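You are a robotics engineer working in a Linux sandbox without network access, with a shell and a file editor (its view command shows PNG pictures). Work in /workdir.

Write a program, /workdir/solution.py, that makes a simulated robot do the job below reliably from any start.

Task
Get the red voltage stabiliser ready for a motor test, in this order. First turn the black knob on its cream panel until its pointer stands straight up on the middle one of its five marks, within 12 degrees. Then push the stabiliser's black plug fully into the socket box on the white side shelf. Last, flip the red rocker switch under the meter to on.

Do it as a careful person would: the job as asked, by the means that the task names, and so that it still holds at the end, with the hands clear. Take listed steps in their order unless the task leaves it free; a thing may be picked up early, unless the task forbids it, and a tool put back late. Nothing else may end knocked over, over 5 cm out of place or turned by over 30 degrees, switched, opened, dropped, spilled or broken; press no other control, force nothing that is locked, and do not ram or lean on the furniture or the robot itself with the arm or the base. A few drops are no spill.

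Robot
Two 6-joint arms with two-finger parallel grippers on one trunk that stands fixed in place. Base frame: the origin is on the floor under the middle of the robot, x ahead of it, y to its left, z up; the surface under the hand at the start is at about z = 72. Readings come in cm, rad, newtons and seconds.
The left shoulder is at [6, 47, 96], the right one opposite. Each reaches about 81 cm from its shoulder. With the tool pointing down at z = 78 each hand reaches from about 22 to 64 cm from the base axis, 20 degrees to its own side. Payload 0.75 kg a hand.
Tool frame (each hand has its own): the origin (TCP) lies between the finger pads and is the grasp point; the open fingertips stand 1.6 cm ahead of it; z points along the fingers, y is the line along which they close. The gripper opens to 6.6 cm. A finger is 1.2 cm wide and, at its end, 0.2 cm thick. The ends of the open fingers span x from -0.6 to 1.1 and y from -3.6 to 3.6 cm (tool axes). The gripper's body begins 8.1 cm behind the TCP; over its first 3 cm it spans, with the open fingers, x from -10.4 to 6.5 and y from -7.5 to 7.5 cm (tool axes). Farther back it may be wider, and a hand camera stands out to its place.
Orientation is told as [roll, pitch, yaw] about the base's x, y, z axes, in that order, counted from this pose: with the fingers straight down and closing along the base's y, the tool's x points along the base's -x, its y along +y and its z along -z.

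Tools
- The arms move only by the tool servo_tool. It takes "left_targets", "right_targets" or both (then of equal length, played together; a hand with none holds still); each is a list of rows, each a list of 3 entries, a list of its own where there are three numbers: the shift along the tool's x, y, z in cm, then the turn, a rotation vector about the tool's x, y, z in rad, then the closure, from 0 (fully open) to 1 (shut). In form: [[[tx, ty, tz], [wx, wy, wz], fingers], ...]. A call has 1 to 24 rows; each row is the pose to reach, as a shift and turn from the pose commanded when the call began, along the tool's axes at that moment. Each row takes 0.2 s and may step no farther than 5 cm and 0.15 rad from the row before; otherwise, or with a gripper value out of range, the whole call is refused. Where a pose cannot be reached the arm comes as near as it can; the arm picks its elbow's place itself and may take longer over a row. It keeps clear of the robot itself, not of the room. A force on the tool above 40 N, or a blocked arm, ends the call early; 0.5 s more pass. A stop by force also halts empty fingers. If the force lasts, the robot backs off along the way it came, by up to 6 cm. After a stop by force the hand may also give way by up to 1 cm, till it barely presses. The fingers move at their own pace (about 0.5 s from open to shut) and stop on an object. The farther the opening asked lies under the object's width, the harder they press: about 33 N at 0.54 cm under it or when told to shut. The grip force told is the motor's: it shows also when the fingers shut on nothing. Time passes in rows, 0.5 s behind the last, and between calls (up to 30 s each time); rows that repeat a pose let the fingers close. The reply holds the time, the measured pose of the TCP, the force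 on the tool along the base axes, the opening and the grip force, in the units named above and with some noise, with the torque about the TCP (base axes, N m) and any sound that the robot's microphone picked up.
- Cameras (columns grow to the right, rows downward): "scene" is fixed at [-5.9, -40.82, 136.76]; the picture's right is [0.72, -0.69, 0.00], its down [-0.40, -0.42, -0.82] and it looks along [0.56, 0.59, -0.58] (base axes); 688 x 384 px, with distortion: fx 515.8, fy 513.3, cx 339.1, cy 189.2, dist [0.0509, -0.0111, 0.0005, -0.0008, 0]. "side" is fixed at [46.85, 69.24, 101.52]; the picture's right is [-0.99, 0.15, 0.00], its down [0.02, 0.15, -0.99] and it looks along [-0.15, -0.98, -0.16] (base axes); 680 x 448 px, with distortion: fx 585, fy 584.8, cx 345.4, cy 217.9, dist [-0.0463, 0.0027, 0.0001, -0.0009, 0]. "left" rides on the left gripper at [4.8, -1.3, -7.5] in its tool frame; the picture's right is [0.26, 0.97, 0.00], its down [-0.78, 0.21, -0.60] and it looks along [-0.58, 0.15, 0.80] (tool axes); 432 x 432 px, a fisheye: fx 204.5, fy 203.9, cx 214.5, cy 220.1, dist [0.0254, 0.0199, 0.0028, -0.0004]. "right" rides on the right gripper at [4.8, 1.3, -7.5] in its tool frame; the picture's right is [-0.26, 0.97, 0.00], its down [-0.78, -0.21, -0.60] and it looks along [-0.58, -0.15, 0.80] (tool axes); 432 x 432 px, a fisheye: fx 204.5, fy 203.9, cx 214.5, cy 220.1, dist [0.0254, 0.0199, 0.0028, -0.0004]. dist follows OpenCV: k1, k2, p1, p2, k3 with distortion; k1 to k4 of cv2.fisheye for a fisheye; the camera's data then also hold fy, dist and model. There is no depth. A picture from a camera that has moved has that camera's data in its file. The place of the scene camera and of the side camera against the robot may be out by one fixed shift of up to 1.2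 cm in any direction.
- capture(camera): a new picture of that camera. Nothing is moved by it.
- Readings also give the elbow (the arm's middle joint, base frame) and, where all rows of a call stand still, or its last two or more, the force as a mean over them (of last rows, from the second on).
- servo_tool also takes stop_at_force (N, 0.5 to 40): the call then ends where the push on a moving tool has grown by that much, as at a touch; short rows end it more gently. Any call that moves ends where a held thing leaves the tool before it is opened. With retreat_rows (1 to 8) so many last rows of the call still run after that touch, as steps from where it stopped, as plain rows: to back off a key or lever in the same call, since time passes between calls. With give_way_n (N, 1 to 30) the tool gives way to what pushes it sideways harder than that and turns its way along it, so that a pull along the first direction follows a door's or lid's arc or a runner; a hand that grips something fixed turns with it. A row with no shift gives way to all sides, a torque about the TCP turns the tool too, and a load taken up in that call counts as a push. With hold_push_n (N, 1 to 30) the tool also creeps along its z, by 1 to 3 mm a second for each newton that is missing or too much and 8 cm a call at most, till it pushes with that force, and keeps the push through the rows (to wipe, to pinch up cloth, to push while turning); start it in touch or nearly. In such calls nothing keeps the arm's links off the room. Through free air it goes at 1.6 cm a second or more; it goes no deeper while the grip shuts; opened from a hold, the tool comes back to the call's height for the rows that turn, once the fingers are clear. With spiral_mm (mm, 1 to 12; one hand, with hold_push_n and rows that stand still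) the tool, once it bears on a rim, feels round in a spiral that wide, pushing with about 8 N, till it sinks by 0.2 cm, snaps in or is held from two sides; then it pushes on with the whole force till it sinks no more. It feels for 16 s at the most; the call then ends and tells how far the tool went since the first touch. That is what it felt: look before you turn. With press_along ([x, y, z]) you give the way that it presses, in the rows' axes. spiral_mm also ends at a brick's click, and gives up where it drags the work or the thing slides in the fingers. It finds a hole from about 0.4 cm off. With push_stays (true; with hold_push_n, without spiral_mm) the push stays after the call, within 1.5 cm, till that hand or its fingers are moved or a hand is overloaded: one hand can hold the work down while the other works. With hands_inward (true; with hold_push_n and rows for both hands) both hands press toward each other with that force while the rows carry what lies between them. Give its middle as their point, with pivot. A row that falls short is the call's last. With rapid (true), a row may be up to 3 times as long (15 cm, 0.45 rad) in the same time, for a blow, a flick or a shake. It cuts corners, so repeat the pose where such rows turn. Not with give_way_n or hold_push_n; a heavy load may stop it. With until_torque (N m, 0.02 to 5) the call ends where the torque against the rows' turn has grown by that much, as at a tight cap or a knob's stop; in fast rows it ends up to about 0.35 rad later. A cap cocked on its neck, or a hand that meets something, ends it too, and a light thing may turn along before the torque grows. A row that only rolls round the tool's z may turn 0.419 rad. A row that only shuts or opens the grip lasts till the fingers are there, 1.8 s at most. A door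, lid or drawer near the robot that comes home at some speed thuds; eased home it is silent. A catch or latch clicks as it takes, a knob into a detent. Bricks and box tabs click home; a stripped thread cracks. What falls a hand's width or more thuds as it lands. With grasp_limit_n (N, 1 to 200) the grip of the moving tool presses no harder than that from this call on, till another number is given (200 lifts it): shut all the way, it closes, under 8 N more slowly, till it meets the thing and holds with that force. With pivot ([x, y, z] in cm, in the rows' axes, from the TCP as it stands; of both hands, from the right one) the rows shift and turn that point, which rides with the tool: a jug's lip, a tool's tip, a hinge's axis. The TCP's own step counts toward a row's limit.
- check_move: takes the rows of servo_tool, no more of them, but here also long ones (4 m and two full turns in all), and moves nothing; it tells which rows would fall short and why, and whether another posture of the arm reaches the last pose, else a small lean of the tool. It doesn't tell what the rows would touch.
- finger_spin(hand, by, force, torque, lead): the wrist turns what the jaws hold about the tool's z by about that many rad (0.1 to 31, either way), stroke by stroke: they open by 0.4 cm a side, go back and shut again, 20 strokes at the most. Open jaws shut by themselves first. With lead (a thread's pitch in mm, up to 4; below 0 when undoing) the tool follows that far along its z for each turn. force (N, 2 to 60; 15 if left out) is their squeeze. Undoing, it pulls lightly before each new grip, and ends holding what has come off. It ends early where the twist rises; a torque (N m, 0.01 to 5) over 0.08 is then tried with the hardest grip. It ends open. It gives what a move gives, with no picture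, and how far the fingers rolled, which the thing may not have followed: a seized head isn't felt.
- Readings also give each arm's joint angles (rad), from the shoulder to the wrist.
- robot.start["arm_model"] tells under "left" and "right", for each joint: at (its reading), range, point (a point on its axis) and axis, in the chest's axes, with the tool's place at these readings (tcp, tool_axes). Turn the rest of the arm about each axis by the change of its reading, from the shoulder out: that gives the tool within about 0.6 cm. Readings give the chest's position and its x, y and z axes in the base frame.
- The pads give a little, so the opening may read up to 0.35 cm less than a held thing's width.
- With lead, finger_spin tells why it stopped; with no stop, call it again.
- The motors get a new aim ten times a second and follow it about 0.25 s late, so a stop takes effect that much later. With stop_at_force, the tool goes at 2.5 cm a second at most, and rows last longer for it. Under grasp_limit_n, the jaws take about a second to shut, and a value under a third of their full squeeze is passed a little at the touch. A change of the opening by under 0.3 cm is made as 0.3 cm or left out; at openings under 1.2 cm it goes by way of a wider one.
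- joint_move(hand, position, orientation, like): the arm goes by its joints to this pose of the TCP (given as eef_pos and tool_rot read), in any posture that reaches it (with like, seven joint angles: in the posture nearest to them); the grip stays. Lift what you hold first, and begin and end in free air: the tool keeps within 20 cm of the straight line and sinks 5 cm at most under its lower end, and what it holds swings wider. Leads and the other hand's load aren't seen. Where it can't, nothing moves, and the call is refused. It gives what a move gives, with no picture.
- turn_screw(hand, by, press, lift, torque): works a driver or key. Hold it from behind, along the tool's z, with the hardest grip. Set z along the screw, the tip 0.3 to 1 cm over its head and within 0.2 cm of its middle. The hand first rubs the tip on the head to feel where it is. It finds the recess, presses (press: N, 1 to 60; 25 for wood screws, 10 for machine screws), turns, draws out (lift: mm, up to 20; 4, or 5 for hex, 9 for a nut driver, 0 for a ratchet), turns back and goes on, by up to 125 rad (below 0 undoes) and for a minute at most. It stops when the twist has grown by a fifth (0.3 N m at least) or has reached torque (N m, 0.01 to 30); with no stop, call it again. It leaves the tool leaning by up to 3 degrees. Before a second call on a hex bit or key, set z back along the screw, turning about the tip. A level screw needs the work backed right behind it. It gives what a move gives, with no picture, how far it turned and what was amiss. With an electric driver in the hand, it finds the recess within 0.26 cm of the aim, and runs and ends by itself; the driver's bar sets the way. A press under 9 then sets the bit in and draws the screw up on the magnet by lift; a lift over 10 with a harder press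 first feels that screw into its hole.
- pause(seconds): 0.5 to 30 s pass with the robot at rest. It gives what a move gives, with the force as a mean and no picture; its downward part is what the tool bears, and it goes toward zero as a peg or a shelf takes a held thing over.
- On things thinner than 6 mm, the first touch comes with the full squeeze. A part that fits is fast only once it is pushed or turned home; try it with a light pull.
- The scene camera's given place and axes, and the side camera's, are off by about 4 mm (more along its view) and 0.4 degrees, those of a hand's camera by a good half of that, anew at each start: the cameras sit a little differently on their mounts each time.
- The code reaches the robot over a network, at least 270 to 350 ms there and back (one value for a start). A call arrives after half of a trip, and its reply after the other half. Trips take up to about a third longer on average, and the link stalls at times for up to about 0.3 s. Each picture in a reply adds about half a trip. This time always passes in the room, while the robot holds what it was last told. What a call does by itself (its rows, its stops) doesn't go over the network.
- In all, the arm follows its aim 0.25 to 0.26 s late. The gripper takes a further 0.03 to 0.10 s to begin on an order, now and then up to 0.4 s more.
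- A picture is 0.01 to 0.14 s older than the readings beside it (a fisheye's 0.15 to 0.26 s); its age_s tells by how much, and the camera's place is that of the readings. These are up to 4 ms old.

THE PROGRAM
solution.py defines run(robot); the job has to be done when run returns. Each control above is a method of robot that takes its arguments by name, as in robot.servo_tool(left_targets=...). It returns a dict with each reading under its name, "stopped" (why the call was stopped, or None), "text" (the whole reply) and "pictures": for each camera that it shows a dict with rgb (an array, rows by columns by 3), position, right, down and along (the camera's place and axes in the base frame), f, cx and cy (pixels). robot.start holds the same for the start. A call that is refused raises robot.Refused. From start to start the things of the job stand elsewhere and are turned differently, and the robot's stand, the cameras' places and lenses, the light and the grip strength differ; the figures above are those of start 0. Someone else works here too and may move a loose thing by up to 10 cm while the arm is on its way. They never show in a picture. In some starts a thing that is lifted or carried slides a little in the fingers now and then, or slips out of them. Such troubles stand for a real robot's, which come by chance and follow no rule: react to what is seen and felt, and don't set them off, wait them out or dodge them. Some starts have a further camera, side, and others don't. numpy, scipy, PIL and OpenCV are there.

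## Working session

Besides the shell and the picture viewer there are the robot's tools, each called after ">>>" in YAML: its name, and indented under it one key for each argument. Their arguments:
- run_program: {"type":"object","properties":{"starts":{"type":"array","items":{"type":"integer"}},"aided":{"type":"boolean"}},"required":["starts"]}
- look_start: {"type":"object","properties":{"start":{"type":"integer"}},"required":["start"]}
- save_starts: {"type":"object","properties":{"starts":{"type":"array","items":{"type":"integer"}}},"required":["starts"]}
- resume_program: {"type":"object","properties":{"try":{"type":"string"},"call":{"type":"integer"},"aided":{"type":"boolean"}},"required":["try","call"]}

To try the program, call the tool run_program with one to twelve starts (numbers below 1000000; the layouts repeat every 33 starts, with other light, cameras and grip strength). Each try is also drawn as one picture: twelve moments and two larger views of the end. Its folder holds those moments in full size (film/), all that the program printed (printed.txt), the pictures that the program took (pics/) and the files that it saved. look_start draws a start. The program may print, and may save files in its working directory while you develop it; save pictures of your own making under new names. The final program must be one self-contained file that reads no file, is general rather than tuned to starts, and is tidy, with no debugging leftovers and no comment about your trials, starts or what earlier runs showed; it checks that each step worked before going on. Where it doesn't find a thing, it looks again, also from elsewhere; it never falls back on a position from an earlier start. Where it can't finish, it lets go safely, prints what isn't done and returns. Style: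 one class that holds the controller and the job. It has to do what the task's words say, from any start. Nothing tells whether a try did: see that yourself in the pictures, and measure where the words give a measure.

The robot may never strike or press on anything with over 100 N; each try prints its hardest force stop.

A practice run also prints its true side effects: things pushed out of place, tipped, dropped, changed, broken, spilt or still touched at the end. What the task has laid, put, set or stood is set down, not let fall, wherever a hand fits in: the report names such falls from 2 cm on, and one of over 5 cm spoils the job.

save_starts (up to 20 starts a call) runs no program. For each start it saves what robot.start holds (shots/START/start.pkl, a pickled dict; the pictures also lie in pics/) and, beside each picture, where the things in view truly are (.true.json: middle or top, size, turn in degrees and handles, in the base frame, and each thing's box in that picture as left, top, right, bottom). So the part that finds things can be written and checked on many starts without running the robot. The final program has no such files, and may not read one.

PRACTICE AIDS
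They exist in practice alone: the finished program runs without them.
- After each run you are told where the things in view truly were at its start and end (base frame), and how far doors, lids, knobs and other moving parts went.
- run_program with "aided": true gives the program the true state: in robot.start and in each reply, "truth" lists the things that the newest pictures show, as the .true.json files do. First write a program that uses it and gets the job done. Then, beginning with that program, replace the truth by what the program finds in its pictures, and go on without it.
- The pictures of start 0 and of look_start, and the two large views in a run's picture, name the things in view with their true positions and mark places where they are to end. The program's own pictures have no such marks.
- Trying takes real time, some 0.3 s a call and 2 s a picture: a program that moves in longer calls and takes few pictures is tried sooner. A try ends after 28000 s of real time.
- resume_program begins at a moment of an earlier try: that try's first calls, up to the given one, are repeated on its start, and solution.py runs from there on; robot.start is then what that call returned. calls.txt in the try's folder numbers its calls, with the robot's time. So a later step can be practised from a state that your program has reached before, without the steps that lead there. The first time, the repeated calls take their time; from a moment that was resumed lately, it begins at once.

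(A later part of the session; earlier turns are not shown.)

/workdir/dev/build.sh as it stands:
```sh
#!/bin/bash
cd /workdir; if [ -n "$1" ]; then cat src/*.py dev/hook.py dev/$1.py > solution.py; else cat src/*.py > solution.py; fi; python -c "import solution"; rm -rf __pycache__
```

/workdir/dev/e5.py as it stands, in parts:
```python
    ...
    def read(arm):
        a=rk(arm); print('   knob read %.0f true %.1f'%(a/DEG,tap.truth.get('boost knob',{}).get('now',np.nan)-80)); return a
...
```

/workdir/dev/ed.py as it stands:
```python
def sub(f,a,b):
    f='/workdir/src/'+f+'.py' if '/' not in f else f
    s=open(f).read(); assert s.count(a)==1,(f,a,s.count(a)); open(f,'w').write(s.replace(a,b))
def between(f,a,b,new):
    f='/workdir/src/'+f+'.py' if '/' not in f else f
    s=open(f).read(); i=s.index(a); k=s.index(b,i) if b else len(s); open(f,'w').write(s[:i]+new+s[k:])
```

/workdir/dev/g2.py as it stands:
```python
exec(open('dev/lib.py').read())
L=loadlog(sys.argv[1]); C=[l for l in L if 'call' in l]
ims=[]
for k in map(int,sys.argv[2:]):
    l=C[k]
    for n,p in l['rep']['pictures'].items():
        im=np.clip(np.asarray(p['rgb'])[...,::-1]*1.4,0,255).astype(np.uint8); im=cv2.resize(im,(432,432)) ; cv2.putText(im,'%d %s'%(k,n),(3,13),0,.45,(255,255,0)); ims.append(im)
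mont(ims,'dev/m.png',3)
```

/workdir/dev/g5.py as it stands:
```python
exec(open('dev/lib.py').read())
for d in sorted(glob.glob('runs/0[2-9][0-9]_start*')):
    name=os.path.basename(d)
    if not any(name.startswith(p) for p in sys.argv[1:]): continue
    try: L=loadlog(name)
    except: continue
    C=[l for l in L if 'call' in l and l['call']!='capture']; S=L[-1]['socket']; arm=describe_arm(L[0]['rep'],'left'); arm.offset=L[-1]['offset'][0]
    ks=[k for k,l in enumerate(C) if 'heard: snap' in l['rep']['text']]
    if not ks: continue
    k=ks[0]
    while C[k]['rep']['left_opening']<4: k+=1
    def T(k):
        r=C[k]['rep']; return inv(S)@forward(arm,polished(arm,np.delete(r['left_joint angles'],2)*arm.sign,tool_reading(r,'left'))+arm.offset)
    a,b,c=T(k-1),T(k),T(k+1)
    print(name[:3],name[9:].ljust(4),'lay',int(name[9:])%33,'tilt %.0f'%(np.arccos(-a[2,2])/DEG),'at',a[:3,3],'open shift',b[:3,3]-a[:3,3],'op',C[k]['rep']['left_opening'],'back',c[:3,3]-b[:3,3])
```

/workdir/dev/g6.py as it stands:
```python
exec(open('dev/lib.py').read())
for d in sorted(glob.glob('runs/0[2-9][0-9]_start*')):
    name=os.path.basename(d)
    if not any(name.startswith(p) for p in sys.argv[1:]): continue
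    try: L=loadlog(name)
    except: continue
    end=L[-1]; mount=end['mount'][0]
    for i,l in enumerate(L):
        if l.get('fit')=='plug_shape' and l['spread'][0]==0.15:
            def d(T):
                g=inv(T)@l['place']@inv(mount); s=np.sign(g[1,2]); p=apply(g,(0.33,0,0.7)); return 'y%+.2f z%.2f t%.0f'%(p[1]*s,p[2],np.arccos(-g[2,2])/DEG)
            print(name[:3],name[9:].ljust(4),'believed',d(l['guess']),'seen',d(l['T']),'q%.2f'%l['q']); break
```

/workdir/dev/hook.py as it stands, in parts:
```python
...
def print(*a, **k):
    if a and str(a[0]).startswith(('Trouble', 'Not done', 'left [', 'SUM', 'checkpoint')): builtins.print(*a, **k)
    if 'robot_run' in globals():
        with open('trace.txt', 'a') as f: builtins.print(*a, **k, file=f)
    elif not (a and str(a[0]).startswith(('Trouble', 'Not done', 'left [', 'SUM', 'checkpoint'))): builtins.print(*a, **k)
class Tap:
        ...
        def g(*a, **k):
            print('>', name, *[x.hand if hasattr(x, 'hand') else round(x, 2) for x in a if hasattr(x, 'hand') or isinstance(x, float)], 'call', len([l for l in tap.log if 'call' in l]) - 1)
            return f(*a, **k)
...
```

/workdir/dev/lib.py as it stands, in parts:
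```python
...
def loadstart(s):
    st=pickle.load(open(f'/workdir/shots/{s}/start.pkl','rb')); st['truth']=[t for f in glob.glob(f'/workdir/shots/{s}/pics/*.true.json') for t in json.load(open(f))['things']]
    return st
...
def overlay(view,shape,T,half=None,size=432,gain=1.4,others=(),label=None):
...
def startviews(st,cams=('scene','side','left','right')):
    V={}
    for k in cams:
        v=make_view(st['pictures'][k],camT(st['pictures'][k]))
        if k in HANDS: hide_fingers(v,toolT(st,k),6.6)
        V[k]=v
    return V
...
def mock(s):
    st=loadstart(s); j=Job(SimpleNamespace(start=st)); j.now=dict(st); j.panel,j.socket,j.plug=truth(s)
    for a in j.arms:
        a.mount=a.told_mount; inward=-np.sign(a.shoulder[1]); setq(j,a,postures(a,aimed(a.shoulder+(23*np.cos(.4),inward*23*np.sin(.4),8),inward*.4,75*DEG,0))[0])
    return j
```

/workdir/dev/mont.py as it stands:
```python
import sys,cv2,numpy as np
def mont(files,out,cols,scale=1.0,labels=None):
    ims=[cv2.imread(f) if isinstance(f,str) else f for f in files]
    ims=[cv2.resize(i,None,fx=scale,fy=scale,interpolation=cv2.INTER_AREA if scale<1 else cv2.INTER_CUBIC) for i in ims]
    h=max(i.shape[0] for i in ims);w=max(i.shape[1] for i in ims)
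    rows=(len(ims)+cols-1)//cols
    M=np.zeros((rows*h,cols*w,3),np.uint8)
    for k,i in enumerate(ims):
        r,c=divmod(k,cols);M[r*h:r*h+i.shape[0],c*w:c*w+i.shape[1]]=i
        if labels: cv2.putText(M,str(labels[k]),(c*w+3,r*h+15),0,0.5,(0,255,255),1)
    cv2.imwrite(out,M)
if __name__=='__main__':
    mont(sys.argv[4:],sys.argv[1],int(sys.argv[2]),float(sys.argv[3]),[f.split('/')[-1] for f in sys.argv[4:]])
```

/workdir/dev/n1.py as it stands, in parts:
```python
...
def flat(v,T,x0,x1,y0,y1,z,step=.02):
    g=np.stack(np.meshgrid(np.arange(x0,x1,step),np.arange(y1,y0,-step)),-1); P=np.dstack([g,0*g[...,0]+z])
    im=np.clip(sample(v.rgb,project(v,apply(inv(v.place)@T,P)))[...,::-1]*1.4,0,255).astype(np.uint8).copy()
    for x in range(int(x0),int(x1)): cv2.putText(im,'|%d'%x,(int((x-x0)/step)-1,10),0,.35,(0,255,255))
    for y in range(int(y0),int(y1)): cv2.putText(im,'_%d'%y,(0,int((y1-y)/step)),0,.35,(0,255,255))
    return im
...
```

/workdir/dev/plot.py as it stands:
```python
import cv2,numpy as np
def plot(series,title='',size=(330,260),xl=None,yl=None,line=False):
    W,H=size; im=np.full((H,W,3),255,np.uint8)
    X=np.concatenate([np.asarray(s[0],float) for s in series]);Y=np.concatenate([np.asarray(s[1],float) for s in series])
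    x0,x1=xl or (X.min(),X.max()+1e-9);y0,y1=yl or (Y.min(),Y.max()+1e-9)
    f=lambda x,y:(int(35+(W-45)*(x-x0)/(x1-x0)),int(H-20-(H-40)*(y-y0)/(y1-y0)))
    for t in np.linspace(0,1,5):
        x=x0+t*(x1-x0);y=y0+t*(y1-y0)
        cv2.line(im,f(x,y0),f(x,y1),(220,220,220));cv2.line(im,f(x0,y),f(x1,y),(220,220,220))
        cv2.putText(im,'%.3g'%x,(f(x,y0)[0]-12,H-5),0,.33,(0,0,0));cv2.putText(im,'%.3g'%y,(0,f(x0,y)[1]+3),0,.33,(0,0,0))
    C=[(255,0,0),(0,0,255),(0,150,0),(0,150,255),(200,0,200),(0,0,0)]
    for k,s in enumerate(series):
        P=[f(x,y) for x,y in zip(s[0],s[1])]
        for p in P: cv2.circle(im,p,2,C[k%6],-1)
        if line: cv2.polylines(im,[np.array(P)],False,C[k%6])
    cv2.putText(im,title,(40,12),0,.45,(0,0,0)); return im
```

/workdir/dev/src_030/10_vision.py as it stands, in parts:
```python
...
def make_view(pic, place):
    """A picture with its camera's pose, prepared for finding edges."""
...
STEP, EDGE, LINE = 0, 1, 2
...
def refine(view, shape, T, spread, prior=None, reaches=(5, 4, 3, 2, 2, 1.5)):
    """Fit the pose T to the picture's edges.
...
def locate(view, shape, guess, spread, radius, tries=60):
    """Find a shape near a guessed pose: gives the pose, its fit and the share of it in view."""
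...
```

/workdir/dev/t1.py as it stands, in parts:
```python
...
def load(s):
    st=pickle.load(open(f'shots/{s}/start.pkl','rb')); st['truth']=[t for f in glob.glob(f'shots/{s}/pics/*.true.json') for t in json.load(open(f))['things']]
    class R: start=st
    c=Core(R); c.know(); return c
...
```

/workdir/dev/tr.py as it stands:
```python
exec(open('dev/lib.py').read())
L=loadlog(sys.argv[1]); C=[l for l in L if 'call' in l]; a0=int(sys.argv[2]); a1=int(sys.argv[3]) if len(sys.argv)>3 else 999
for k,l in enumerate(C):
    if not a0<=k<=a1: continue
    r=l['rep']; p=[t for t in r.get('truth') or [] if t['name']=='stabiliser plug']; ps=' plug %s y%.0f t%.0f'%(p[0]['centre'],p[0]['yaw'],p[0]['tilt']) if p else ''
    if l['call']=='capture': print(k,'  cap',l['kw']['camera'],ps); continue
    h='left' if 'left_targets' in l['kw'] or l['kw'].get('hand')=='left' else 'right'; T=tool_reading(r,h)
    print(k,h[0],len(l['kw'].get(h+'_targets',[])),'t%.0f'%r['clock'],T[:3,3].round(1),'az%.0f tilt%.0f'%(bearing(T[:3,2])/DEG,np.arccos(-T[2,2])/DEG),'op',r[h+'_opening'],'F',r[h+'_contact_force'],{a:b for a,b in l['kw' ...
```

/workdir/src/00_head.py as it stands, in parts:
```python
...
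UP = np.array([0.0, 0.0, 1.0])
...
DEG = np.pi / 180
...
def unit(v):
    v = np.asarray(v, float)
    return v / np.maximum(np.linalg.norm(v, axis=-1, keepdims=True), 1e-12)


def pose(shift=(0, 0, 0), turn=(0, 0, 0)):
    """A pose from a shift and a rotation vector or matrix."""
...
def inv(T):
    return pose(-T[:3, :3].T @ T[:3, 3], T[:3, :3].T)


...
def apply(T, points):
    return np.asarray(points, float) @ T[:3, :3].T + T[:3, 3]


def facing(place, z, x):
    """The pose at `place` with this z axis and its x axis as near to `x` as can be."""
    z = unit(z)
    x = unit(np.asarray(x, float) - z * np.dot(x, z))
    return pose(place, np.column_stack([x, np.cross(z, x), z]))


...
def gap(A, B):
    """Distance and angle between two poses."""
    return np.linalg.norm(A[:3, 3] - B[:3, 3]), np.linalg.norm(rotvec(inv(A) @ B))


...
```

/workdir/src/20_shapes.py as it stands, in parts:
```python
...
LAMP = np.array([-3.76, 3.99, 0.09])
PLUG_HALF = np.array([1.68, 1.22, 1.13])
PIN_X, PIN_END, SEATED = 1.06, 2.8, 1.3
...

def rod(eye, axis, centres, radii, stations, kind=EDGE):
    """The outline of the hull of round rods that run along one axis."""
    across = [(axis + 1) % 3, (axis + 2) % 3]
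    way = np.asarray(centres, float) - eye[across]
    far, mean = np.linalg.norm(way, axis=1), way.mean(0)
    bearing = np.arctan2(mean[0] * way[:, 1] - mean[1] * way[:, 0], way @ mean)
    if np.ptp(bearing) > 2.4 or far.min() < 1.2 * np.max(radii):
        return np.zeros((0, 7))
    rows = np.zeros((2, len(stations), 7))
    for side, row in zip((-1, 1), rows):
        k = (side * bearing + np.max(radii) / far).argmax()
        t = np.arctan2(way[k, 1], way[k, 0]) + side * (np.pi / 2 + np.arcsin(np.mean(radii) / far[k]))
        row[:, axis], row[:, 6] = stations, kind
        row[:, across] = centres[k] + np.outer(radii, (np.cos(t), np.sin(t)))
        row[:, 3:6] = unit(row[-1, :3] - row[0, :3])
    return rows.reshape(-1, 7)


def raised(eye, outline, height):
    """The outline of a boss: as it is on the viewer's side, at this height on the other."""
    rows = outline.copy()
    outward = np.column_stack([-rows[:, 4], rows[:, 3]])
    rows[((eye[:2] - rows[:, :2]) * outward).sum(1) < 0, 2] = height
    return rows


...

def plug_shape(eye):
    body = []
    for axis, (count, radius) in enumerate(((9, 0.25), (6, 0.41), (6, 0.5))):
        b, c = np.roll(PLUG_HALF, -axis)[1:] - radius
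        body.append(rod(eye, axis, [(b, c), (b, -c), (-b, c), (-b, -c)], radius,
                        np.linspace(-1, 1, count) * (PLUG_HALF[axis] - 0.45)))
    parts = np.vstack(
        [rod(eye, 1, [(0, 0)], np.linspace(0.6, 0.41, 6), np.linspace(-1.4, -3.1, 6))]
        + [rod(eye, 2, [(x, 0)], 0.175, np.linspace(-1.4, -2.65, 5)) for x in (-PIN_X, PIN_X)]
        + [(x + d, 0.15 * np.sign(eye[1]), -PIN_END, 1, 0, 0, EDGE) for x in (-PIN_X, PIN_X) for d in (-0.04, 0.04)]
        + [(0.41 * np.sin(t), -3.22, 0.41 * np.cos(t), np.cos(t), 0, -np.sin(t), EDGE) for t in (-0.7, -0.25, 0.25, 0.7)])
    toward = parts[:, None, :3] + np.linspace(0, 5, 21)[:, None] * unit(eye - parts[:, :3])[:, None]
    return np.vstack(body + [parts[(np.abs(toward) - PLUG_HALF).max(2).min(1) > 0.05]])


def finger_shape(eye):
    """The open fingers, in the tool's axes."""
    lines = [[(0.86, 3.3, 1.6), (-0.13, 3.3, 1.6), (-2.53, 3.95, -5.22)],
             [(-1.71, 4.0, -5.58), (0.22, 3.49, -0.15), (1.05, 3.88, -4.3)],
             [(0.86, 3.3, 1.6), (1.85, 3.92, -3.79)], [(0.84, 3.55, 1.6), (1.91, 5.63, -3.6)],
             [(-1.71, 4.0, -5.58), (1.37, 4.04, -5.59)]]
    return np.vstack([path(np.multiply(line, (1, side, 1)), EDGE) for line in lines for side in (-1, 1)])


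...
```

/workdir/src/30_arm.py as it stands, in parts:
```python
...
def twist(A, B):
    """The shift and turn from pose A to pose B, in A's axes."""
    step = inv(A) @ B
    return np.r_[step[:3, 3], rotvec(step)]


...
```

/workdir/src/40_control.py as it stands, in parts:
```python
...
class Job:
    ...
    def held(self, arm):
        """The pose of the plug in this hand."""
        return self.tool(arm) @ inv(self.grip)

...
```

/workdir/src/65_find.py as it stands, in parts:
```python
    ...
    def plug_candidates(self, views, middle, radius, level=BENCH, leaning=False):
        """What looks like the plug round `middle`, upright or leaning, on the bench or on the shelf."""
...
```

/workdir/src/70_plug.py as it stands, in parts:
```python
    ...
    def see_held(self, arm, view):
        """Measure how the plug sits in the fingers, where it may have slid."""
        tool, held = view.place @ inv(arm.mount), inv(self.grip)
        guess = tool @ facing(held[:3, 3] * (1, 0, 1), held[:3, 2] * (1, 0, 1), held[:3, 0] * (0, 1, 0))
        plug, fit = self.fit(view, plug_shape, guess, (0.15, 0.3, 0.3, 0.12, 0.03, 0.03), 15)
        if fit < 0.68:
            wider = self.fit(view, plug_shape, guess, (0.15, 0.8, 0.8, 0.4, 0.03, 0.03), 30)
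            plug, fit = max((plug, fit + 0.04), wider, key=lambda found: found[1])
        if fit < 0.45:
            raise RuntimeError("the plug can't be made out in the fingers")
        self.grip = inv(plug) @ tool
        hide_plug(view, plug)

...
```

```bash
cd /workdir && cat > dev/h2.py <<'EOF'
# gather held-plug pictures
exec(open('dev/lib.py').read())
out=[]
for d in sorted(glob.glob('runs/*/log.pkl')):
    run=d.split('/')[1]
    if int(run[:3])<20: continue
    try: L=pickle.load(open(d,'rb'))
    except Exception as e: continue
    if 'mount' not in L[-1]: continue
    mount=L[-1]['mount'][0]; n=0; seen=set(); side=[]
    for i,l in enumerate(L):
        if l.get('fit')=='plug_shape' and l['spread'][0]==0.15 and l['hand']=='left' and l['pic'] not in seen:
            seen.add(l['pic']); rep=L[l['pic']]['rep']; tr={t['name']:t for t in rep.get('truth') or []}
            S=next((m for m in L[i+1:i+3] if m.get('fit')=='socket_shape' and m['pic']==l['pic']),None)
            tool=l['place']@inv(mount); g=inv(l['T'])@tool
            if n<6: out.append(dict(run=run,i=i,pic={k:(np.uint8(v) if k=='rgb' else v) for k,v in rep['pictures']['left'].items()},place=l['place'],free=l['free'],guess=l['guess'],T=l['T'],q=l['q'],tool=tool,S=None if S is None else S['T'],truth={k:tr[k] for k in('stabiliser plug','socket') if k in tr},side=int(np.sign(g[1,2]))))
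            n+=1; side.append(int(np.sign(g[1,2])))
    if n: print(run,n,set(side),'truth' if out[-1]['truth'] else '',end=' | ')
pickle.dump(out,open('dev/held.pkl','wb')); print(len(out))
EOF
python dev/h2.py
```

```text
020_start0 5 {1} truth | 020_start1 3 {-1} truth | 020_start3 3 {-1} truth | 021_start13 3 {1} truth | 021_start15 3 {-1} truth | 021_start2 3 {-1} truth | 021_start23 3 {-1} truth | 021_start29 5 {1} truth | 021_start4 3 {-1} truth | 021_start5 6 {1} truth | 021_start6 3 {1} truth | 021_start7 5 {1} truth | 021_start8 3 {1} truth | 022_start17 3 {1} truth | 022_start29 3 {1} truth | 022_start3 5 {-1} truth | 023_start42 10 {1} truth | 023_start43 3 {-1} truth | 023_start44 3 {-1} truth | 023_start45 5 {1} truth | 023_start47 8 {1} truth | 023_start49 9 {1} truth | 023_start51 3 {-1} truth | 023_start52 3 {1} truth | 023_start53 3 {-1} truth | 023_start54 5 {-1} truth | 024_start29 3 {1} truth | 024_start45 6 {1} truth | 024_start49 3 {1} truth | 024_start54 6 {-1} truth | 024_start7 5 {1} truth | 025_start55 5 {-1} truth | 025_start57 3 {1} truth | 025_start58 3 {1} truth | 025_start59 5 {1} truth | 026_start60 4 {-1} truth | 026_start61 4 {-1} truth | 026_start63 5 {1} truth | 027_start19 4 {1} truth | 027_start2 4 {-1} truth | 027_start23 4 {-1} truth | 027_start31 4 {-1} truth | 028_start22 4 {-1} truth | 028_start24 1 {1} truth | 028_start27 10 {-1} truth | 028_start28 1 {-1} truth | 029_start88 3 {-1}  | 029_start90 3 {1}  | 029_start91 3 {1}  | 029_start92 3 {1}  | 029_start93 3 {-1}  | 029_start94 3 {-1}  | 029_start96 3 {-1}  | 029_start97 3 {-1}  | 029_start98 3 {-1}  | 030_start100 3 {1}  | 030_start101 3 {-1}  | 030_start102 10 {-1}  | 030_start105 3 {1}  | 030_start114 3 {-1}  | 030_start116 5 {1}  | 030_start122 3 {1}  | 030_start128 3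 {1}  | 030_start129 3 {1}  | 030_start131 9 {-1}  | 033_start102 3 {-1} truth | 033_start116 3 {1} truth | 033_start2 3 {-1} truth | 033_start45 3 {1} truth | 033_start54 3 {-1} truth | 033_start57 3 {1} truth | 034_start131 5 {-1}  | 035_start131 9 {-1}  | 036_start131 1 {-1}  | 037_start201 3 {-1}  | 037_start215 13 {1}  | 037_start219 3 {-1}  | 037_start229 8 {-1}  | 037_start230 3 {-1}  | 037_start263 3 {-1}  | 301
```

```bash
cd /workdir && cat > dev/h3.py <<'EOF'
exec(open('dev/lib.py').read())
D=pickle.load(open('dev/held.pkl','rb'))
def getview(d):
    v=make_view(d['pic'],d['place']); v.free=np.unpackbits(d['free']).reshape(v.free.shape).astype(np.float32); return v
def rounded_box(half,radii):
    octant=unit([p for p in itertools.product((0,1,2,3),repeat=3) if max(p)==3])
    pts=np.subtract(half,radii)+octant*radii
    return np.vstack([pts*s for s in itertools.product((-1,1),repeat=3)])
def silhouette(eye,points,count):
    ahead=unit(-eye); flat=(points-eye)/((points-eye)@ahead)[:,None]
    a=unit(np.cross(ahead,(.3,.5,.8))); flat=flat@np.column_stack([a,np.cross(ahead,a)])
    hull=cv2.convexHull(np.float32(flat),returnPoints=False)[:,0]; hull=np.r_[hull,hull[0]]
    way=np.r_[0,np.cumsum(np.linalg.norm(np.diff(flat[hull],axis=0),axis=1))]
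    at=(np.arange(3*count)+.5)*way[-1]/(3*count)
    P=np.column_stack([np.interp(at,way,c) for c in points[hull].T]).reshape(count,3,3)
    return np.column_stack([P[:,1],unit(P[:,2]-P[:,0]),np.full(count,EDGE)])
def make_shape(p,count=44):
    half=np.array(p[:3]); BODY=rounded_box(half,np.array(p[3:6])); r0,r1,end,pinx,pinr,pinend,zs=p[6:13]
    def shape(eye):
        parts = np.vstack(
        [rod(eye, 1, [(0, zs)], np.linspace(r0, r1, 6), np.linspace(-1.4, -3.1, 6))]
        + [rod(eye, 2, [(x, 0)], pinr, np.linspace(-1.4, -2.65, 5)) for x in (-pinx, pinx)]
        + [(x + d, 0.15 * np.sign(eye[1]), -pinend, 1, 0, 0, EDGE) for x in (-pinx, pinx) for d in (-0.04, 0.04)]
        + [(r1 * np.sin(t), -end, zs+r1 * np.cos(t), np.cos(t), 0, -np.sin(t), EDGE) for t in (-0.7, -0.25, 0.25, 0.7)])
        toward = parts[:, None, :3] + np.linspace(0, 5, 21)[:, None] * unit(eye - parts[:, :3])[:, None]
        return np.vstack([silhouette(eye,BODY,count),parts[(np.abs(toward) - half).max(2).min(1) > 0.05]])
    return shape
P0=[1.68,1.22,1.13,.45,.35,.3,.6,.41,3.22,1.06,.175,2.8,0]
EOF
cat > dev/h4.py <<'EOF'
exec(open('dev/h3.py').read())
import time
S=[d for d in D if d['q']>.72][::3]; V=[getview(d) for d in S]; print(len(S))
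for v in V: v.rgb=None; v.pic=dict(v.pic,rgb=None)
def ev(shape,upd=False):
    qs=[]
    for d,v in zip(S,V):
        T,q,_=refine(v,shape,d.get('T2',d['T']),(.06,.3,.3,.12,.03,.03),d['guess'],reaches=(3,2,1.5) if upd else (2,1.5)); qs.append(q)
        if upd: d['T2']=T
    return np.mean(qs)
t=time.time(); print('old',ev(plug_shape),time.time()-t)
p=np.array(P0); best=ev(make_shape(p),True); best=ev(make_shape(p)); print('new',best)
for step in (.08,.05,.03,.02,.015):
    for k in range(1,13):
        s=step*(1 if 3<=k<6 else .4)
        for sg in (1,-1):
            moved=False
            while True:
                c=p.copy(); c[k]+=sg*s; q=ev(make_shape(c))
                if q>best: best,p,moved=q,c,True
                else: break
            if moved: break
    ev(make_shape(p),True); best=ev(make_shape(p)); print(step,round(best,4),p.round(3).tolist(),flush=True)
EOF
timeout 550 python dev/h4.py
```

```text
73
old 0.8133815781244436 0.5388355255126953
new 0.7536357846335405
0.08 0.8192 [1.68, 1.316, 1.13, 0.69, 0.43, 0.3, 0.6, 0.41, 3.156, 1.06, 0.175, 2.8, 0.0]
0.05 0.8376 [1.68, 1.336, 1.15, 0.64, 0.53, 0.3, 0.6, 0.41, 3.156, 1.06, 0.175, 2.8, -0.02]
0.03 0.8418 [1.68, 1.336, 1.15, 0.61, 0.53, 0.36, 0.588, 0.41, 3.132, 1.06, 0.175, 2.788, -0.02]
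0.02 0.8442 [1.68, 1.344, 1.158, 0.59, 0.55, 0.36, 0.596, 0.41, 3.14, 1.06, 0.175, 2.788, -0.028]
0.015 0.8436 [1.68, 1.356, 1.158, 0.59, 0.55, 0.36, 0.596, 0.41, 3.14, 1.06, 0.175, 2.788, -0.028]
```

```bash
cd /workdir && cat > dev/h5.py <<'EOF'
exec(open('dev/h3.py').read())
p=[1.68, 1.356, 1.158, 0.59, 0.55, 0.36, 0.596, 0.41, 3.14, 1.06, 0.175, 2.788, -0.028]; sh=make_shape(p)
pick=[d for d in D if d['run']=='037_start215'][:6]+[d for d in D if d['S'] is not None and d['run']!='037_start215'][::22]
ims=[]
for d in pick[:15]:
    v=getview(d); T,q,s=locate(v,sh,d['guess'],(.06,.3,.3,.12,.03,.03),15)
    dd=twist(d['T'],T); print(d['run'],d['i'],'q %.2f -> %.2f'%(d['q'],q),dd[:3],(dd[3:]/DEG).round(1),'y in tool %.2f'%(inv(d['tool'])@T)[1,3])
    ims.append(overlay(v,sh,T,size=320,gain=1.6,half=58,label='%s %.2f'%(d['run'],q)))
mont(ims,'dev/m.png',5)
EOF
python dev/h5.py
```

```text
037_start215 105 q 0.68 -> 0.75 [ 0.09 -0.1   0.1 ] [-4.9  0.6  0.7] y in tool 0.03
037_start215 143 q 0.58 -> 0.68 [ 0.12 -0.09  0.04] [-0.2 -1.1 -1.6] y in tool 0.09
037_start215 151 q 0.71 -> 0.70 [ 0.13 -0.11  0.11] [-5.4 -0.7 -1. ] y in tool 0.05
037_start215 157 q 0.79 -> 0.69 [ 0.13 -0.08  0.08] [-5.4 -0.3 -0.5] y in tool 0.06
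037_start215 176 q 0.76 -> 0.70 [ 0.14 -0.1   0.11] [-6.2 -0.6 -1. ] y in tool 0.05
037_start215 180 q 0.74 -> 0.71 [ 0.16  0.08 -0.05] [-3.9 -1.2 -2.1] y in tool 0.02
020_start0 80 q 0.72 -> 0.77 [-0.    0.07 -0.03] [ 0.3 -0.1  0.2] y in tool -0.02
021_start5 73 q 0.76 -> 0.83 [ 0.05 -0.04  0.06] [-3.6  0.5  0.7] y in tool 0.01
023_start42 80 q 0.71 -> 0.75 [-0.03  0.11 -0.06] [1.5 0.1 0.3] y in tool 0.01
023_start51 77 q 0.89 -> 0.92 [-0.   -0.    0.01] [ 0.7 -0.  -0.2] y in tool 0.02
024_start54 83 q 0.92 -> 0.94 [ 0.01 -0.03  0.  ] [ 0.8  0.1 -0. ] y in tool -0.00
026_start63 673 q 0.76 -> 0.77 [ 0.02  0.05 -0.04] [ 1.   0.7 -0.1] y in tool 0.02
029_start92 79 q 0.72 -> 0.79 [-0.01  0.12 -0.06] [ 1.1 -0.1 -0.2] y in tool 0.01
030_start114 72 q 0.88 -> 0.92 [ 0.01 -0.02  0.  ] [ 1.   0.3 -0.2] y in tool 0.01
033_start2 48 q 0.85 -> 0.90 [-0.03 -0.02  0.01] [ 0.9 -0.5  0.7] y in tool 0.01
```

View /workdir/dev/m.png

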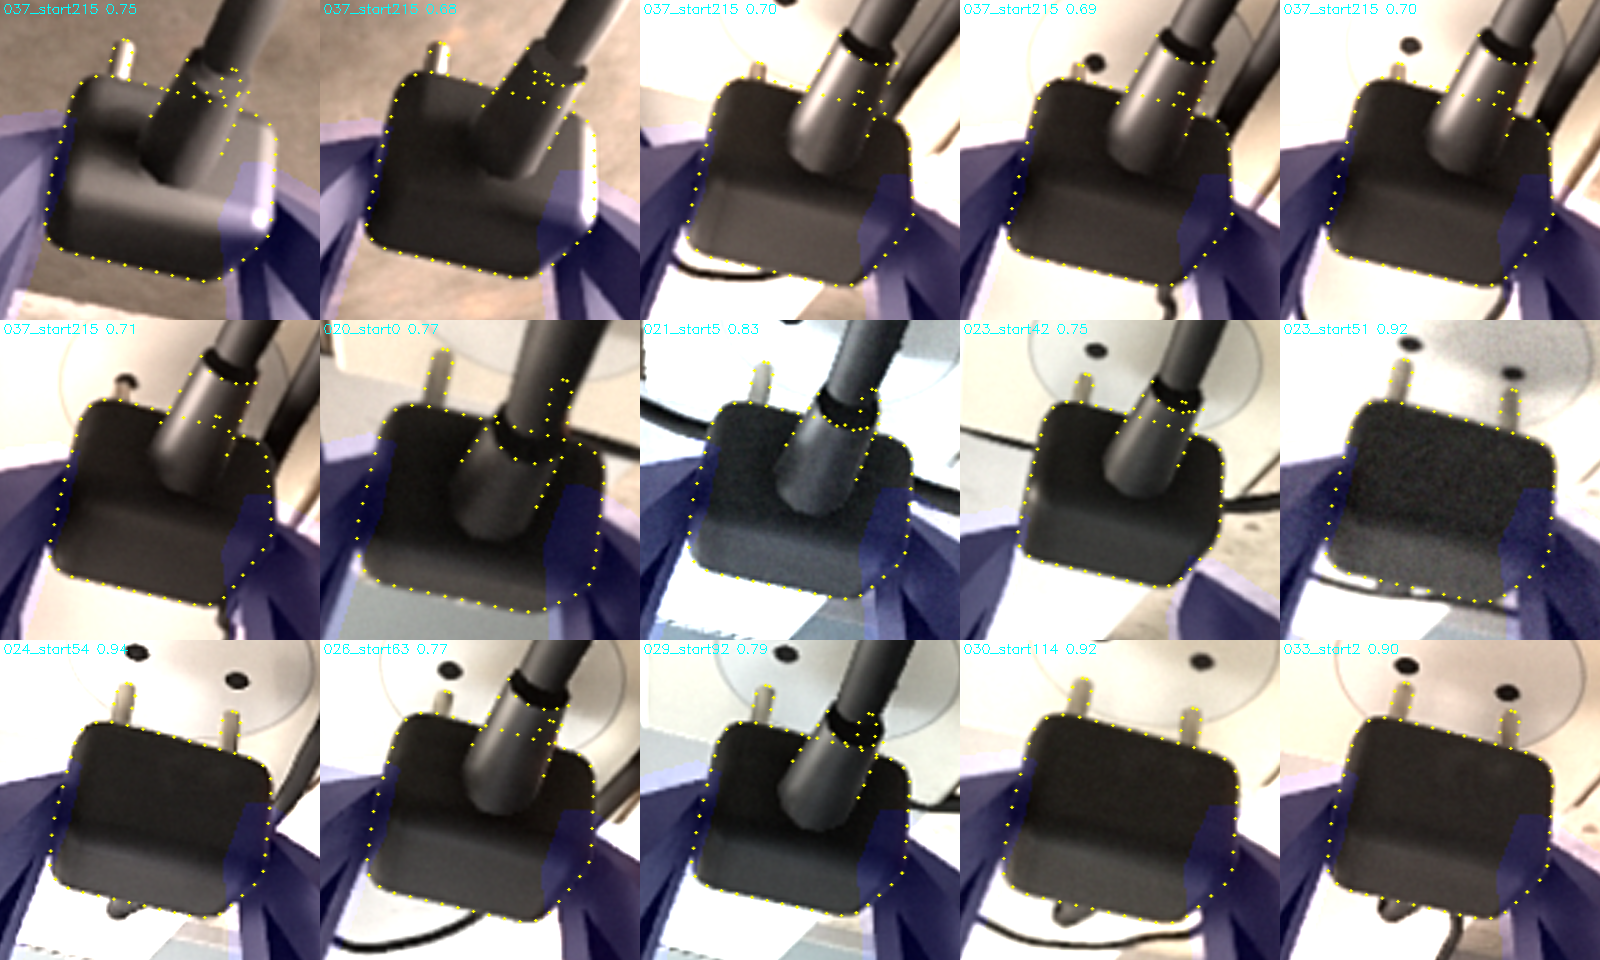

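```bash
cd /workdir && cat > dev/h6.py <<'EOF'
exec(open('dev/lib.py').read())
out=[]
for d in sorted(glob.glob('runs/*/log.pkl')):
    run=d.split('/')[1]
    if int(run[:3])<25: continue
    L=pickle.load(open(d,'rb')); best={}
    for i,l in enumerate(L):
        if l.get('fit')=='plug_shape' and abs(l['spread'][0]-.6)<.01 and l['hand'] and l['q']>best.get(l['pic'],(0.7,))[0]: best[l['pic']]=(l['q'],i)
    for q,i in list(best.values())[:6]:
        l=L[i]; rep=L[l['pic']]['rep']; tr={t['name']:t for t in rep.get('truth') or []}
        out.append(dict(run=run,i=i,pic={k:(np.uint8(v) if k=='rgb' else v) for k,v in rep['pictures'][l['hand']].items()},place=l['place'],free=l['free'],guess=l['guess'],T=l['T'],q=l['q'],truth=tr.get('stabiliser plug')))
pickle.dump(out,open('dev/bench.pkl','wb')); print(len(out))
EOF
python dev/h6.py
python - <<'EOF'
s=open('/workdir/dev/h3.py').read()
a=s.index('def make_shape'); s=s[:a]+'''def hidden(eye,outline,middle,half):
    toward=outline[:,None,:3]+np.linspace(0,5,21)[:,None]*unit(eye-outline[:,:3])[:,None]
    return (np.abs(toward-middle)-half).max(2).min(1)<0.05
def make_shape(p,count=44):
    half=np.array(p[:3]); BODY=rounded_box(half,np.array(p[3:6])); r0,r1,end,pinx,pinr,pinend,zs,py=p[6:14]
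    def shape(eye):
        sleeve=np.vstack([rod(eye, 1, [(zs, 0)], np.linspace(r0, r1, 6), np.linspace(-1.45, -3.05, 6))]
          + [(r1 * np.sin(t), -end, zs+r1 * np.cos(t), np.cos(t), 0, -np.sin(t), EDGE) for t in (-0.7, -0.25, 0.25, 0.7)])
        pins=np.vstack([rod(eye, 2, [(x, py)], pinr, np.linspace(-1.4, -2.65, 5)) for x in (-pinx, pinx)]
          + [(x + d, py+0.15 * np.sign(eye[1]), -pinend, 1, 0, 0, EDGE) for x in (-pinx, pinx) for d in (-0.04, 0.04)])
        rest=np.vstack([silhouette(eye,BODY,count),pins[~hidden(eye,pins,0,half-.05)]])
        return np.vstack([rest[~hidden(eye,rest,(0,-2.9,0),(.35,1.4,.35))],sleeve[~hidden(eye,sleeve,0,half-.05)]])
    return shape
P0=[1.7, 1.37, 1.17, 0.6, 0.55, 0.36, 0.6, 0.415, 3.17, 1.07, 0.175, 2.82, 0,0]
'''
open('/workdir/dev/h3.py','w').write(s)
EOF
cat > dev/h4.py <<'EOF'
exec(open('dev/h3.py').read())
import time
B=pickle.load(open('dev/bench.pkl','rb'))
S=[d for d in D if d['q']>.72][::4]; nh=len(S); S+=[d for d in B if d['q']>.78 and gap(d['T'],d['place'])[0]<19][::2][:60]; V=[getview(d) for d in S]; print(nh,len(S))
for v in V: v.rgb=None; v.pic=dict(v.pic,rgb=None)
def ev(shape,upd=False):
    qs=[]
    for k,(d,v) in enumerate(zip(S,V)):
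        T,q,_=refine(v,shape,d.get('T2',d['T']),(.06,.3,.3,.12,.03,.03) if k<nh else (.6,.6,.35,.1,.06,.15),d['guess'],reaches=(3,2,1.5) if upd else (1.5,)); qs.append(q)
        if upd: d['T2']=T
    if upd: print('  held %.3f bench %.3f'%(np.mean(qs[:nh]),np.mean(qs[nh:])))
    return np.mean(qs)
ev(plug_shape,True)
p=np.array(P0); best=ev(make_shape(p),True); best=ev(make_shape(p)); print('new',best)
for step in (.06,.04,.03,.02,.02,.015):
    for k in range(1,14):
        s=step*(1 if 3<=k<6 else .4)
        for sg in (1,-1):
            moved=False
            while True:
                c=p.copy(); c[k]+=sg*s; q=ev(make_shape(c))
                if q>best: best,p,moved=q,c,True
                else: break
            if moved: break
    ev(make_shape(p),True); best=ev(make_shape(p)); print(step,round(best,4),p.round(3).tolist(),flush=True)
EOF
timeout 560 python dev/h4.py
```

```text
213
55 100
  held 0.826 bench 0.575
  held 0.877 bench 0.581
new 0.7440550285946306
  held 0.881 bench 0.591
0.06 0.7492 [1.7, 1.346, 1.17, 0.6, 0.55, 0.36, 0.6, 0.415, 3.17, 1.07, 0.175, 2.82, 0.0, 0.0]
  held 0.882 bench 0.590
0.04 0.7492 [1.7, 1.346, 1.17, 0.6, 0.59, 0.36, 0.6, 0.415, 3.17, 1.07, 0.175, 2.82, 0.0, 0.016]
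  held 0.879 bench 0.590
0.03 0.7478 [1.7, 1.346, 1.17, 0.63, 0.59, 0.36, 0.6, 0.415, 3.17, 1.07, 0.175, 2.82, 0.0, 0.016]
  held 0.882 bench 0.590
0.02 0.7505 [1.7, 1.346, 1.17, 0.59, 0.61, 0.36, 0.592, 0.415, 3.154, 1.062, 0.175, 2.82, -0.008, 0.016]
  held 0.884 bench 0.591
0.02 0.7512 [1.7, 1.338, 1.17, 0.59, 0.61, 0.36, 0.592, 0.407, 3.146, 1.062, 0.175, 2.812, -0.008, 0.032]
  held 0.881 bench 0.591
0.015 0.7499 [1.7, 1.338, 1.164, 0.59, 0.61, 0.36, 0.592, 0.407, 3.152, 1.062, 0.175, 2.812, -0.008, 0.044]
```

```bash
cd /workdir && cat > dev/h7.py <<'EOF'
exec(open('dev/h3.py').read())
sh=make_shape([1.7, 1.34, 1.17, 0.6, 0.6, 0.36, 0.6, 0.41, 3.15, 1.06, 0.175, 2.8, 0,0])
R={'old':[],'new':[]}; sides=[]; names=[]
for d in D:
    if d['S'] is None or len(d['truth'])<2: continue
    v=getview(d); tp,ts=d['truth']['stabiliser plug'],d['truth']['socket']
    # undo the plug mask: keep as logged (mask is added after the fit)
    T,q,s=locate(v,sh,d['guess'],(.06,.3,.3,.12,.03,.03),15)
    S=d['S']; St=pose(np.r_[ts['centre'][:2],73.4],UP*ts['yaw']*DEG); St=St if St[:3,0]@S[:3,0]>0 else St@pose(turn=UP*np.pi)
    for k,TT,qq in (('old',d['T'],d['q']),('new',T,q)):
        e=apply(inv(S)@TT,(0,-.905,-.82))-apply(inv(St),tp['centre']); e=(inv(S)@TT)[:3,:3].T@e
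        R[k].append(np.r_[e,np.arccos(min(1,TT[:3,2]@S[:3,2]))/DEG-tp['tilt'],qq])
    sides.append(d['side']); names.append(d['run'])
sides=np.array(sides)
for k in R:
    r=np.array(R[k])
    for s in (1,-1): print(k,s,(sides==s).sum(),'mean',r[sides==s].mean(0),'sd',r[sides==s].std(0),'maxabs',np.abs(r[sides==s]).max(0),'minq',r[sides==s,4].min())
EOF
python dev/h7.py
```

```text
old 1 78 mean [-0.01 -0.05 -0.02 -0.83  0.74] sd [0.05 0.11 0.09 1.47 0.04] maxabs [0.22 0.3  0.33 2.92 0.82] minq 0.6498215600804313
old -1 59 mean [-0.02 -0.19 -0.06 -0.23  0.85] sd [0.05 0.65 0.06 1.32 0.09] maxabs [0.23 1.88 0.26 7.32 0.96] minq 0.606838882409207
new 1 78 mean [-0.01  0.03 -0.07 -0.63  0.88] sd [0.04 0.09 0.08 0.84 0.04] maxabs [0.12 0.26 0.3  2.79 0.93] minq 0.7689315854539871
new -1 59 mean [-0.02 -0.21 -0.07 -0.15  0.88] sd [0.05 0.65 0.05 0.85 0.09] maxabs [0.12 1.89 0.25 3.51 0.96] minq 0.6113948152875563
```

```bash
cd /workdir && cp -r src dev/src_037 && python - <<'EOF'
exec(open('dev/ed.py').read())
sub('src/20_shapes.py','PLUG_HALF = np.array([1.68, 1.22, 1.13])','PLUG_HALF = np.array([1.7, 1.34, 1.17])')
between('src/20_shapes.py','def rod(eye','def raised(eye','''def rod(eye, axis, centre, radii, stations):
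    """The two sides of a round rod that runs along one axis, with these radii at these stations."""
    across = [(axis + 1) % 3, (axis + 2) % 3]
    way = np.asarray(centre, float) - eye[across]
    far = np.linalg.norm(way)
    if far < 1.2 * np.max(radii):
        return np.zeros((0, 7))
    rows = np.zeros((2, len(stations), 7))
    for side, row in zip((-1, 1), rows):
        t = np.arctan2(way[1], way[0]) + side * (np.pi / 2 + np.arcsin(np.mean(radii) / far))
        row[:, axis], row[:, 6] = stations, EDGE
        row[:, across] = centre + np.outer(radii, (np.cos(t), np.sin(t)))
        row[:, 3:6] = unit(row[-1, :3] - row[0, :3])
    return rows.reshape(-1, 7)


def rounded_box(half, radii):
    """Points on the round corners of a box."""
    corner = half - radii + radii * unit([p for p in itertools.product(range(4), repeat=3) if max(p) == 3])
    return np.vstack([corner * signs for signs in itertools.product((-1, 1), repeat=3)])


def silhouette(eye, points, count):
    """The outline of the hull of these points."""
    local = apply(inv(facing(eye, -eye, (0.3, 0.5, 0.8))), points)
    flat = local[:, :2] / local[:, 2:]
    hull = cv2.convexHull(np.float32(flat), returnPoints=False)[:, 0]
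    hull = np.r_[hull, hull[0]]
    way = np.r_[0, np.cumsum(np.linalg.norm(np.diff(flat[hull], axis=0), axis=1))]
    stations = (np.arange(3 * count) + 0.5) * way[-1] / (3 * count)
    triples = np.column_stack([np.interp(stations, way, column) for column in points[hull].T]).reshape(count, 3, 3)
    return np.column_stack([triples[:, 1], unit(triples[:, 2] - triples[:, 0]), np.full(count, EDGE)])


def unhidden(eye, outline, middle, half):
    """What shows of an outline behind a box."""
    toward = outline[:, None, :3] + np.linspace(0, 5, 21)[:, None] * unit(eye - outline[:, :3])[:, None]
    return outline[(np.abs(toward - middle) - half).max(2).min(1) > 0]


''')
between('src/20_shapes.py','def plug_shape(eye)','def finger_shape','''PLUG_BODY = rounded_box(PLUG_HALF, np.array([0.6, 0.6, 0.36]))
SLEEVE_END = np.array([(0.41 * np.sin(t), -3.15, 0.41 * np.cos(t), np.cos(t), 0, -np.sin(t), EDGE)
                       for t in (-0.7, -0.25, 0.25, 0.7)])


def plug_shape(eye):
    sleeve = np.vstack([rod(eye, 1, (0, 0), np.linspace(0.6, 0.41, 6), np.linspace(-1.45, -3.05, 6)), SLEEVE_END])
    pins = np.vstack([rod(eye, 2, (x, 0), 0.175, np.linspace(-1.4, -2.65, 5)) for x in (-PIN_X, PIN_X)]
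                     + [(x + d, 0.15 * np.sign(eye[1]), -PIN_END, 1, 0, 0, EDGE)
                        for x in (-PIN_X, PIN_X) for d in (-0.04, 0.04)])
    body = np.vstack([silhouette(eye, PLUG_BODY, 44), unhidden(eye, pins, 0, PLUG_HALF)])
    return np.vstack([unhidden(eye, body, (0, -2.9, 0), (0.4, 1.45, 0.4)), unhidden(eye, sleeve, 0, PLUG_HALF)])


''')
sub('src/70_plug.py','(0.15, 0.3, 0.3, 0.12, 0.03, 0.03), 15)\n        if fit < 0.68:','(0.06, 0.3, 0.3, 0.12, 0.03, 0.03), 15)\n        if fit < 0.75:')
sub('src/70_plug.py','(0.15, 0.8, 0.8, 0.4, 0.03, 0.03), 30)','(0.06, 0.8, 0.8, 0.4, 0.03, 0.03), 30)')
EOF
sed -i "s/l\['spread'\]\[0\]==0.15/l['spread'][0]<=0.15/" dev/p3.py dev/h2.py; grep -n "0\.15" dev/p4.py dev/g4.py dev/g6.py dev/g5.py | head
cat > dev/h8.py <<'EOF'
exec(open('dev/lib.py').read())
import time
new_shape=plug_shape
ns={}; exec(''.join(open('dev/src_037/'+f).read() for f in ('00_head.py','10_vision.py','20_shapes.py')),ns); old_shape=ns['plug_shape']
for name,sh in (('old',old_shape),('new',new_shape)):
    plug_shape=sh; t=time.time(); ranks={True:[],False:[]}
    for s in range(33):
        j=mock(s); st=loadstart(s); V=startviews(st,[c for c in ('scene','side') if c in st['pictures']])
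        for both in (True,False):
            c=j.plug_candidates(list(V.values())[:2 if both else 1],j.panel[:3,3],50)
            ranks[both].append(next((i for i,T in enumerate(c) if gap(T,j.plug)[0]<4),9))
    print(name,round(time.time()-t),*[''.join(map(str,ranks[b])) for b in (True,False)])
EOF
timeout 560 python dev/h8.py
```

```text
dev/p4.py:10:        if l.get('fit')=='plug_shape' and l['spread'][0]==0.15: grip=inv(l['T'])@l['place']@inv(mount); 
dev/g4.py:11:        if l.get('fit')=='plug_shape' and l['spread'][0]==0.15:
dev/g6.py:9:        if l.get('fit')=='plug_shape' and l['spread'][0]==0.15:
old 167 000000000000000000000000000000000 000000000000000000000000000000000
new 136 000000000000000000000000000000000 000000000000000000000000000000000
```

```bash
cd /workdir && python dev/tr.py 037_start215 200 216 | cut -c1-120; python dev/g2.py 037_start215 210 211 213 215 217 219 223 225 227; tail -32 runs/037_start215/trace.txt | cut -c1-100 | grep -v 'q=0.[345]'
```

```text
200 l 3 t438 [31.1 39.2 76. ] az-7 tilt19 op 3.29 F [11.6, -5.9, -5.9]   
201 l 9 t441 [31.6 39.3 78.8] az-7 tilt21 op 3.29 F [10.7, -0.9, -5.0]   
202 l 0 t448 [34.6 29.8 81.1] az-43 tilt29 op 3.29 F [-9.3, 4.8, 4.4] {'hand': 'left', 'position': [34.95512003641141, 2
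203 l 24 t454 [31.8 21.8 78.1] az82 tilt4 op 3.29 F [1.3, -2.5, 5.9]   
204 l 2 t455 [31.8 21.8 78. ] az82 tilt4 op 3.29 F [1.7, -3.1, 4.8]   
205 l 5 t457 [31.7 21.2 76.1] az89 tilt3 op 3.29 F [-8.2, 7.9, 6.1]   
206 l 3 t458 [31.7 21.2 76.1] az89 tilt3 op 3.29 F [-0.3, -1.8, -0.9]   
207 l 4 t460 [31.7 21.2 76.1] az89 tilt3 op 6.59 F [0.6, -1.7, -0.2]   
208 l 8 t463 [31.8 21.4 79.8] az90 tilt3 op 6.59 F [-2.6, 0.5, -9.8]   
209 l 23 t468 [ 23.7  33.1 103.4] az-32 tilt13 op 6.59 F [8.0, -6.7, 5.0]   
210   cap scene 
211   cap side 
212 l 11 t474 [29.7 23.9 83.2] az-41 tilt19 op 6.59 F [3.1, -1.1, 7.4]   
213   cap left 
214 l 20 t493 [35.  25.  80.4] az34 tilt38 op 6.59 F [1.2, -3.7, 5.8]   
215   cap left 
216 l 4 t497 [34.3 25.8 80.3] az44 tilt37 op 6.59 F [-7.7, 10.1, 5.0]   
> confirm_plug left call 247
   fit#409 plug q=0.61 moved [ 0.02 -0.02  0.09] [ 0.9  0.1 -0.2]
   fit#411 plug q=0.61 moved [-0.02  0.02  0.08] [-0.5 -0.6  1. ]
> confirm_plug left call 249
   fit#423 plug q=0.29 moved [-2.71  0.48  0.77] [-0.6  0.9 -0.6]
> restand_plug call 253
Trouble: the plug is out of reach
Not done: the plug isn't in
Not done: the switch isn't on
offsets [-0.   0.1 -0.5 -2.7 -1.1 -0.1] [-0.  0.  0.  0.  0.  0.]
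SUM {'turn_knob': 2, 'find_plug': 4, 'confirm_plug': 16, 'restand_plug': 2, 'take_plug': 3, 'push_pl
```

View /workdir/dev/m.png

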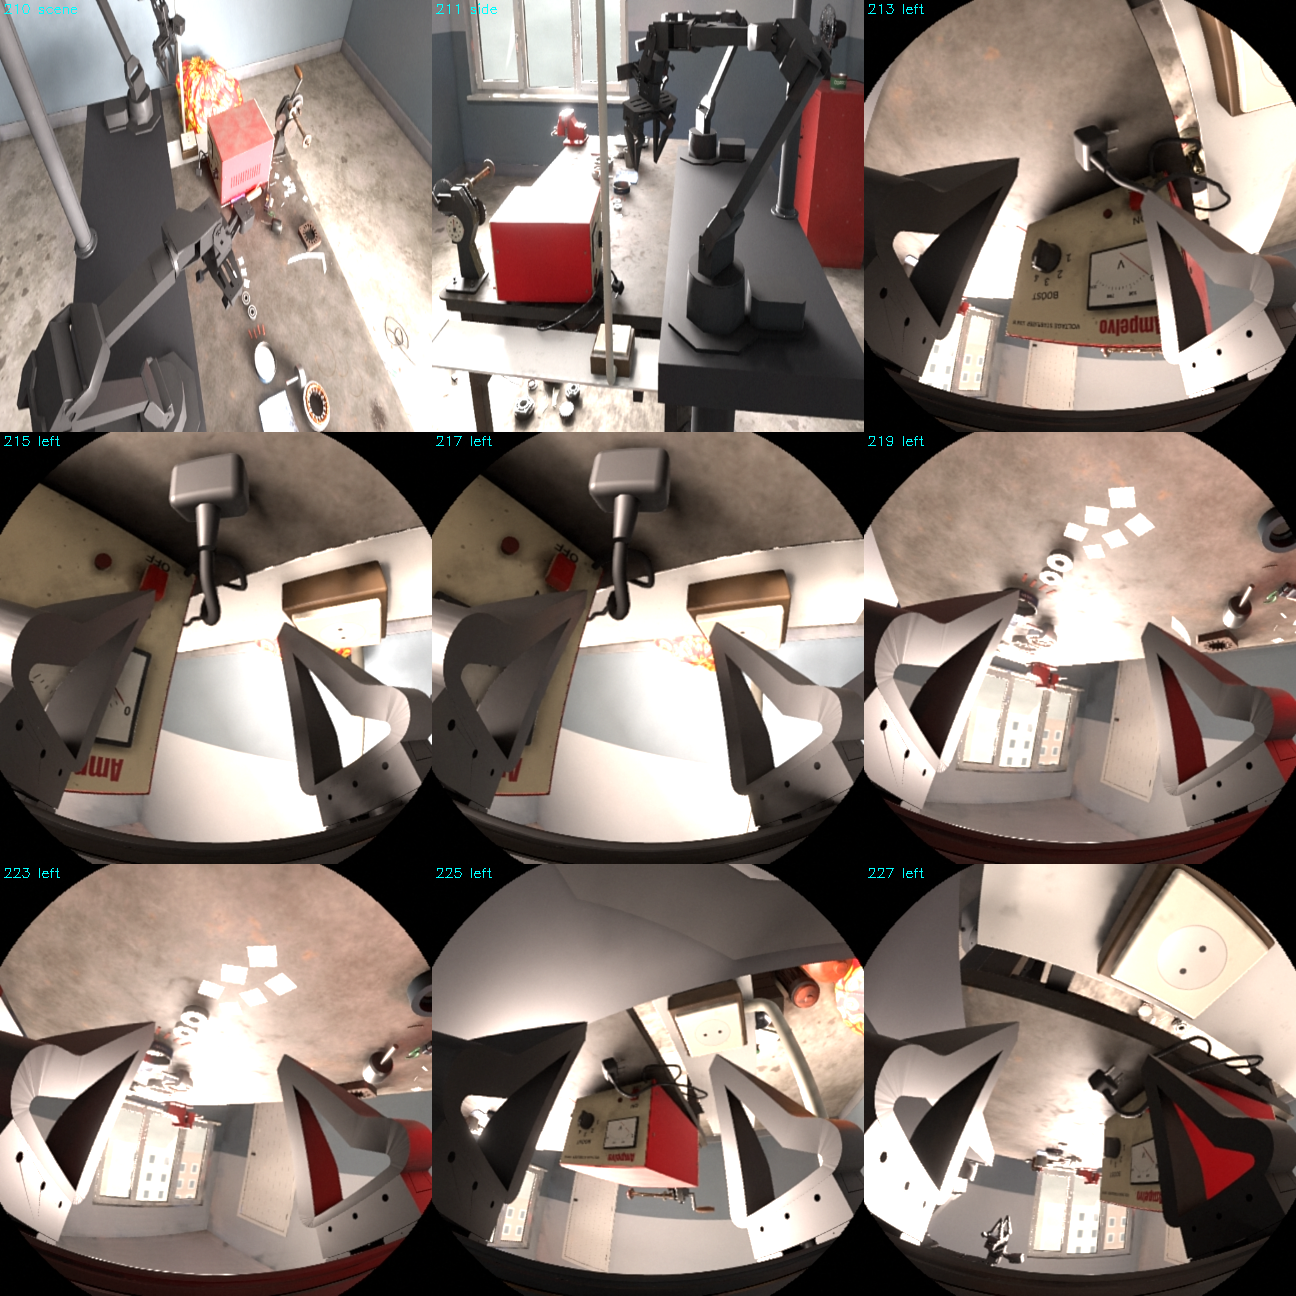

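```bash
cd /workdir && dev/build.sh w
```

```text
(no output)
```

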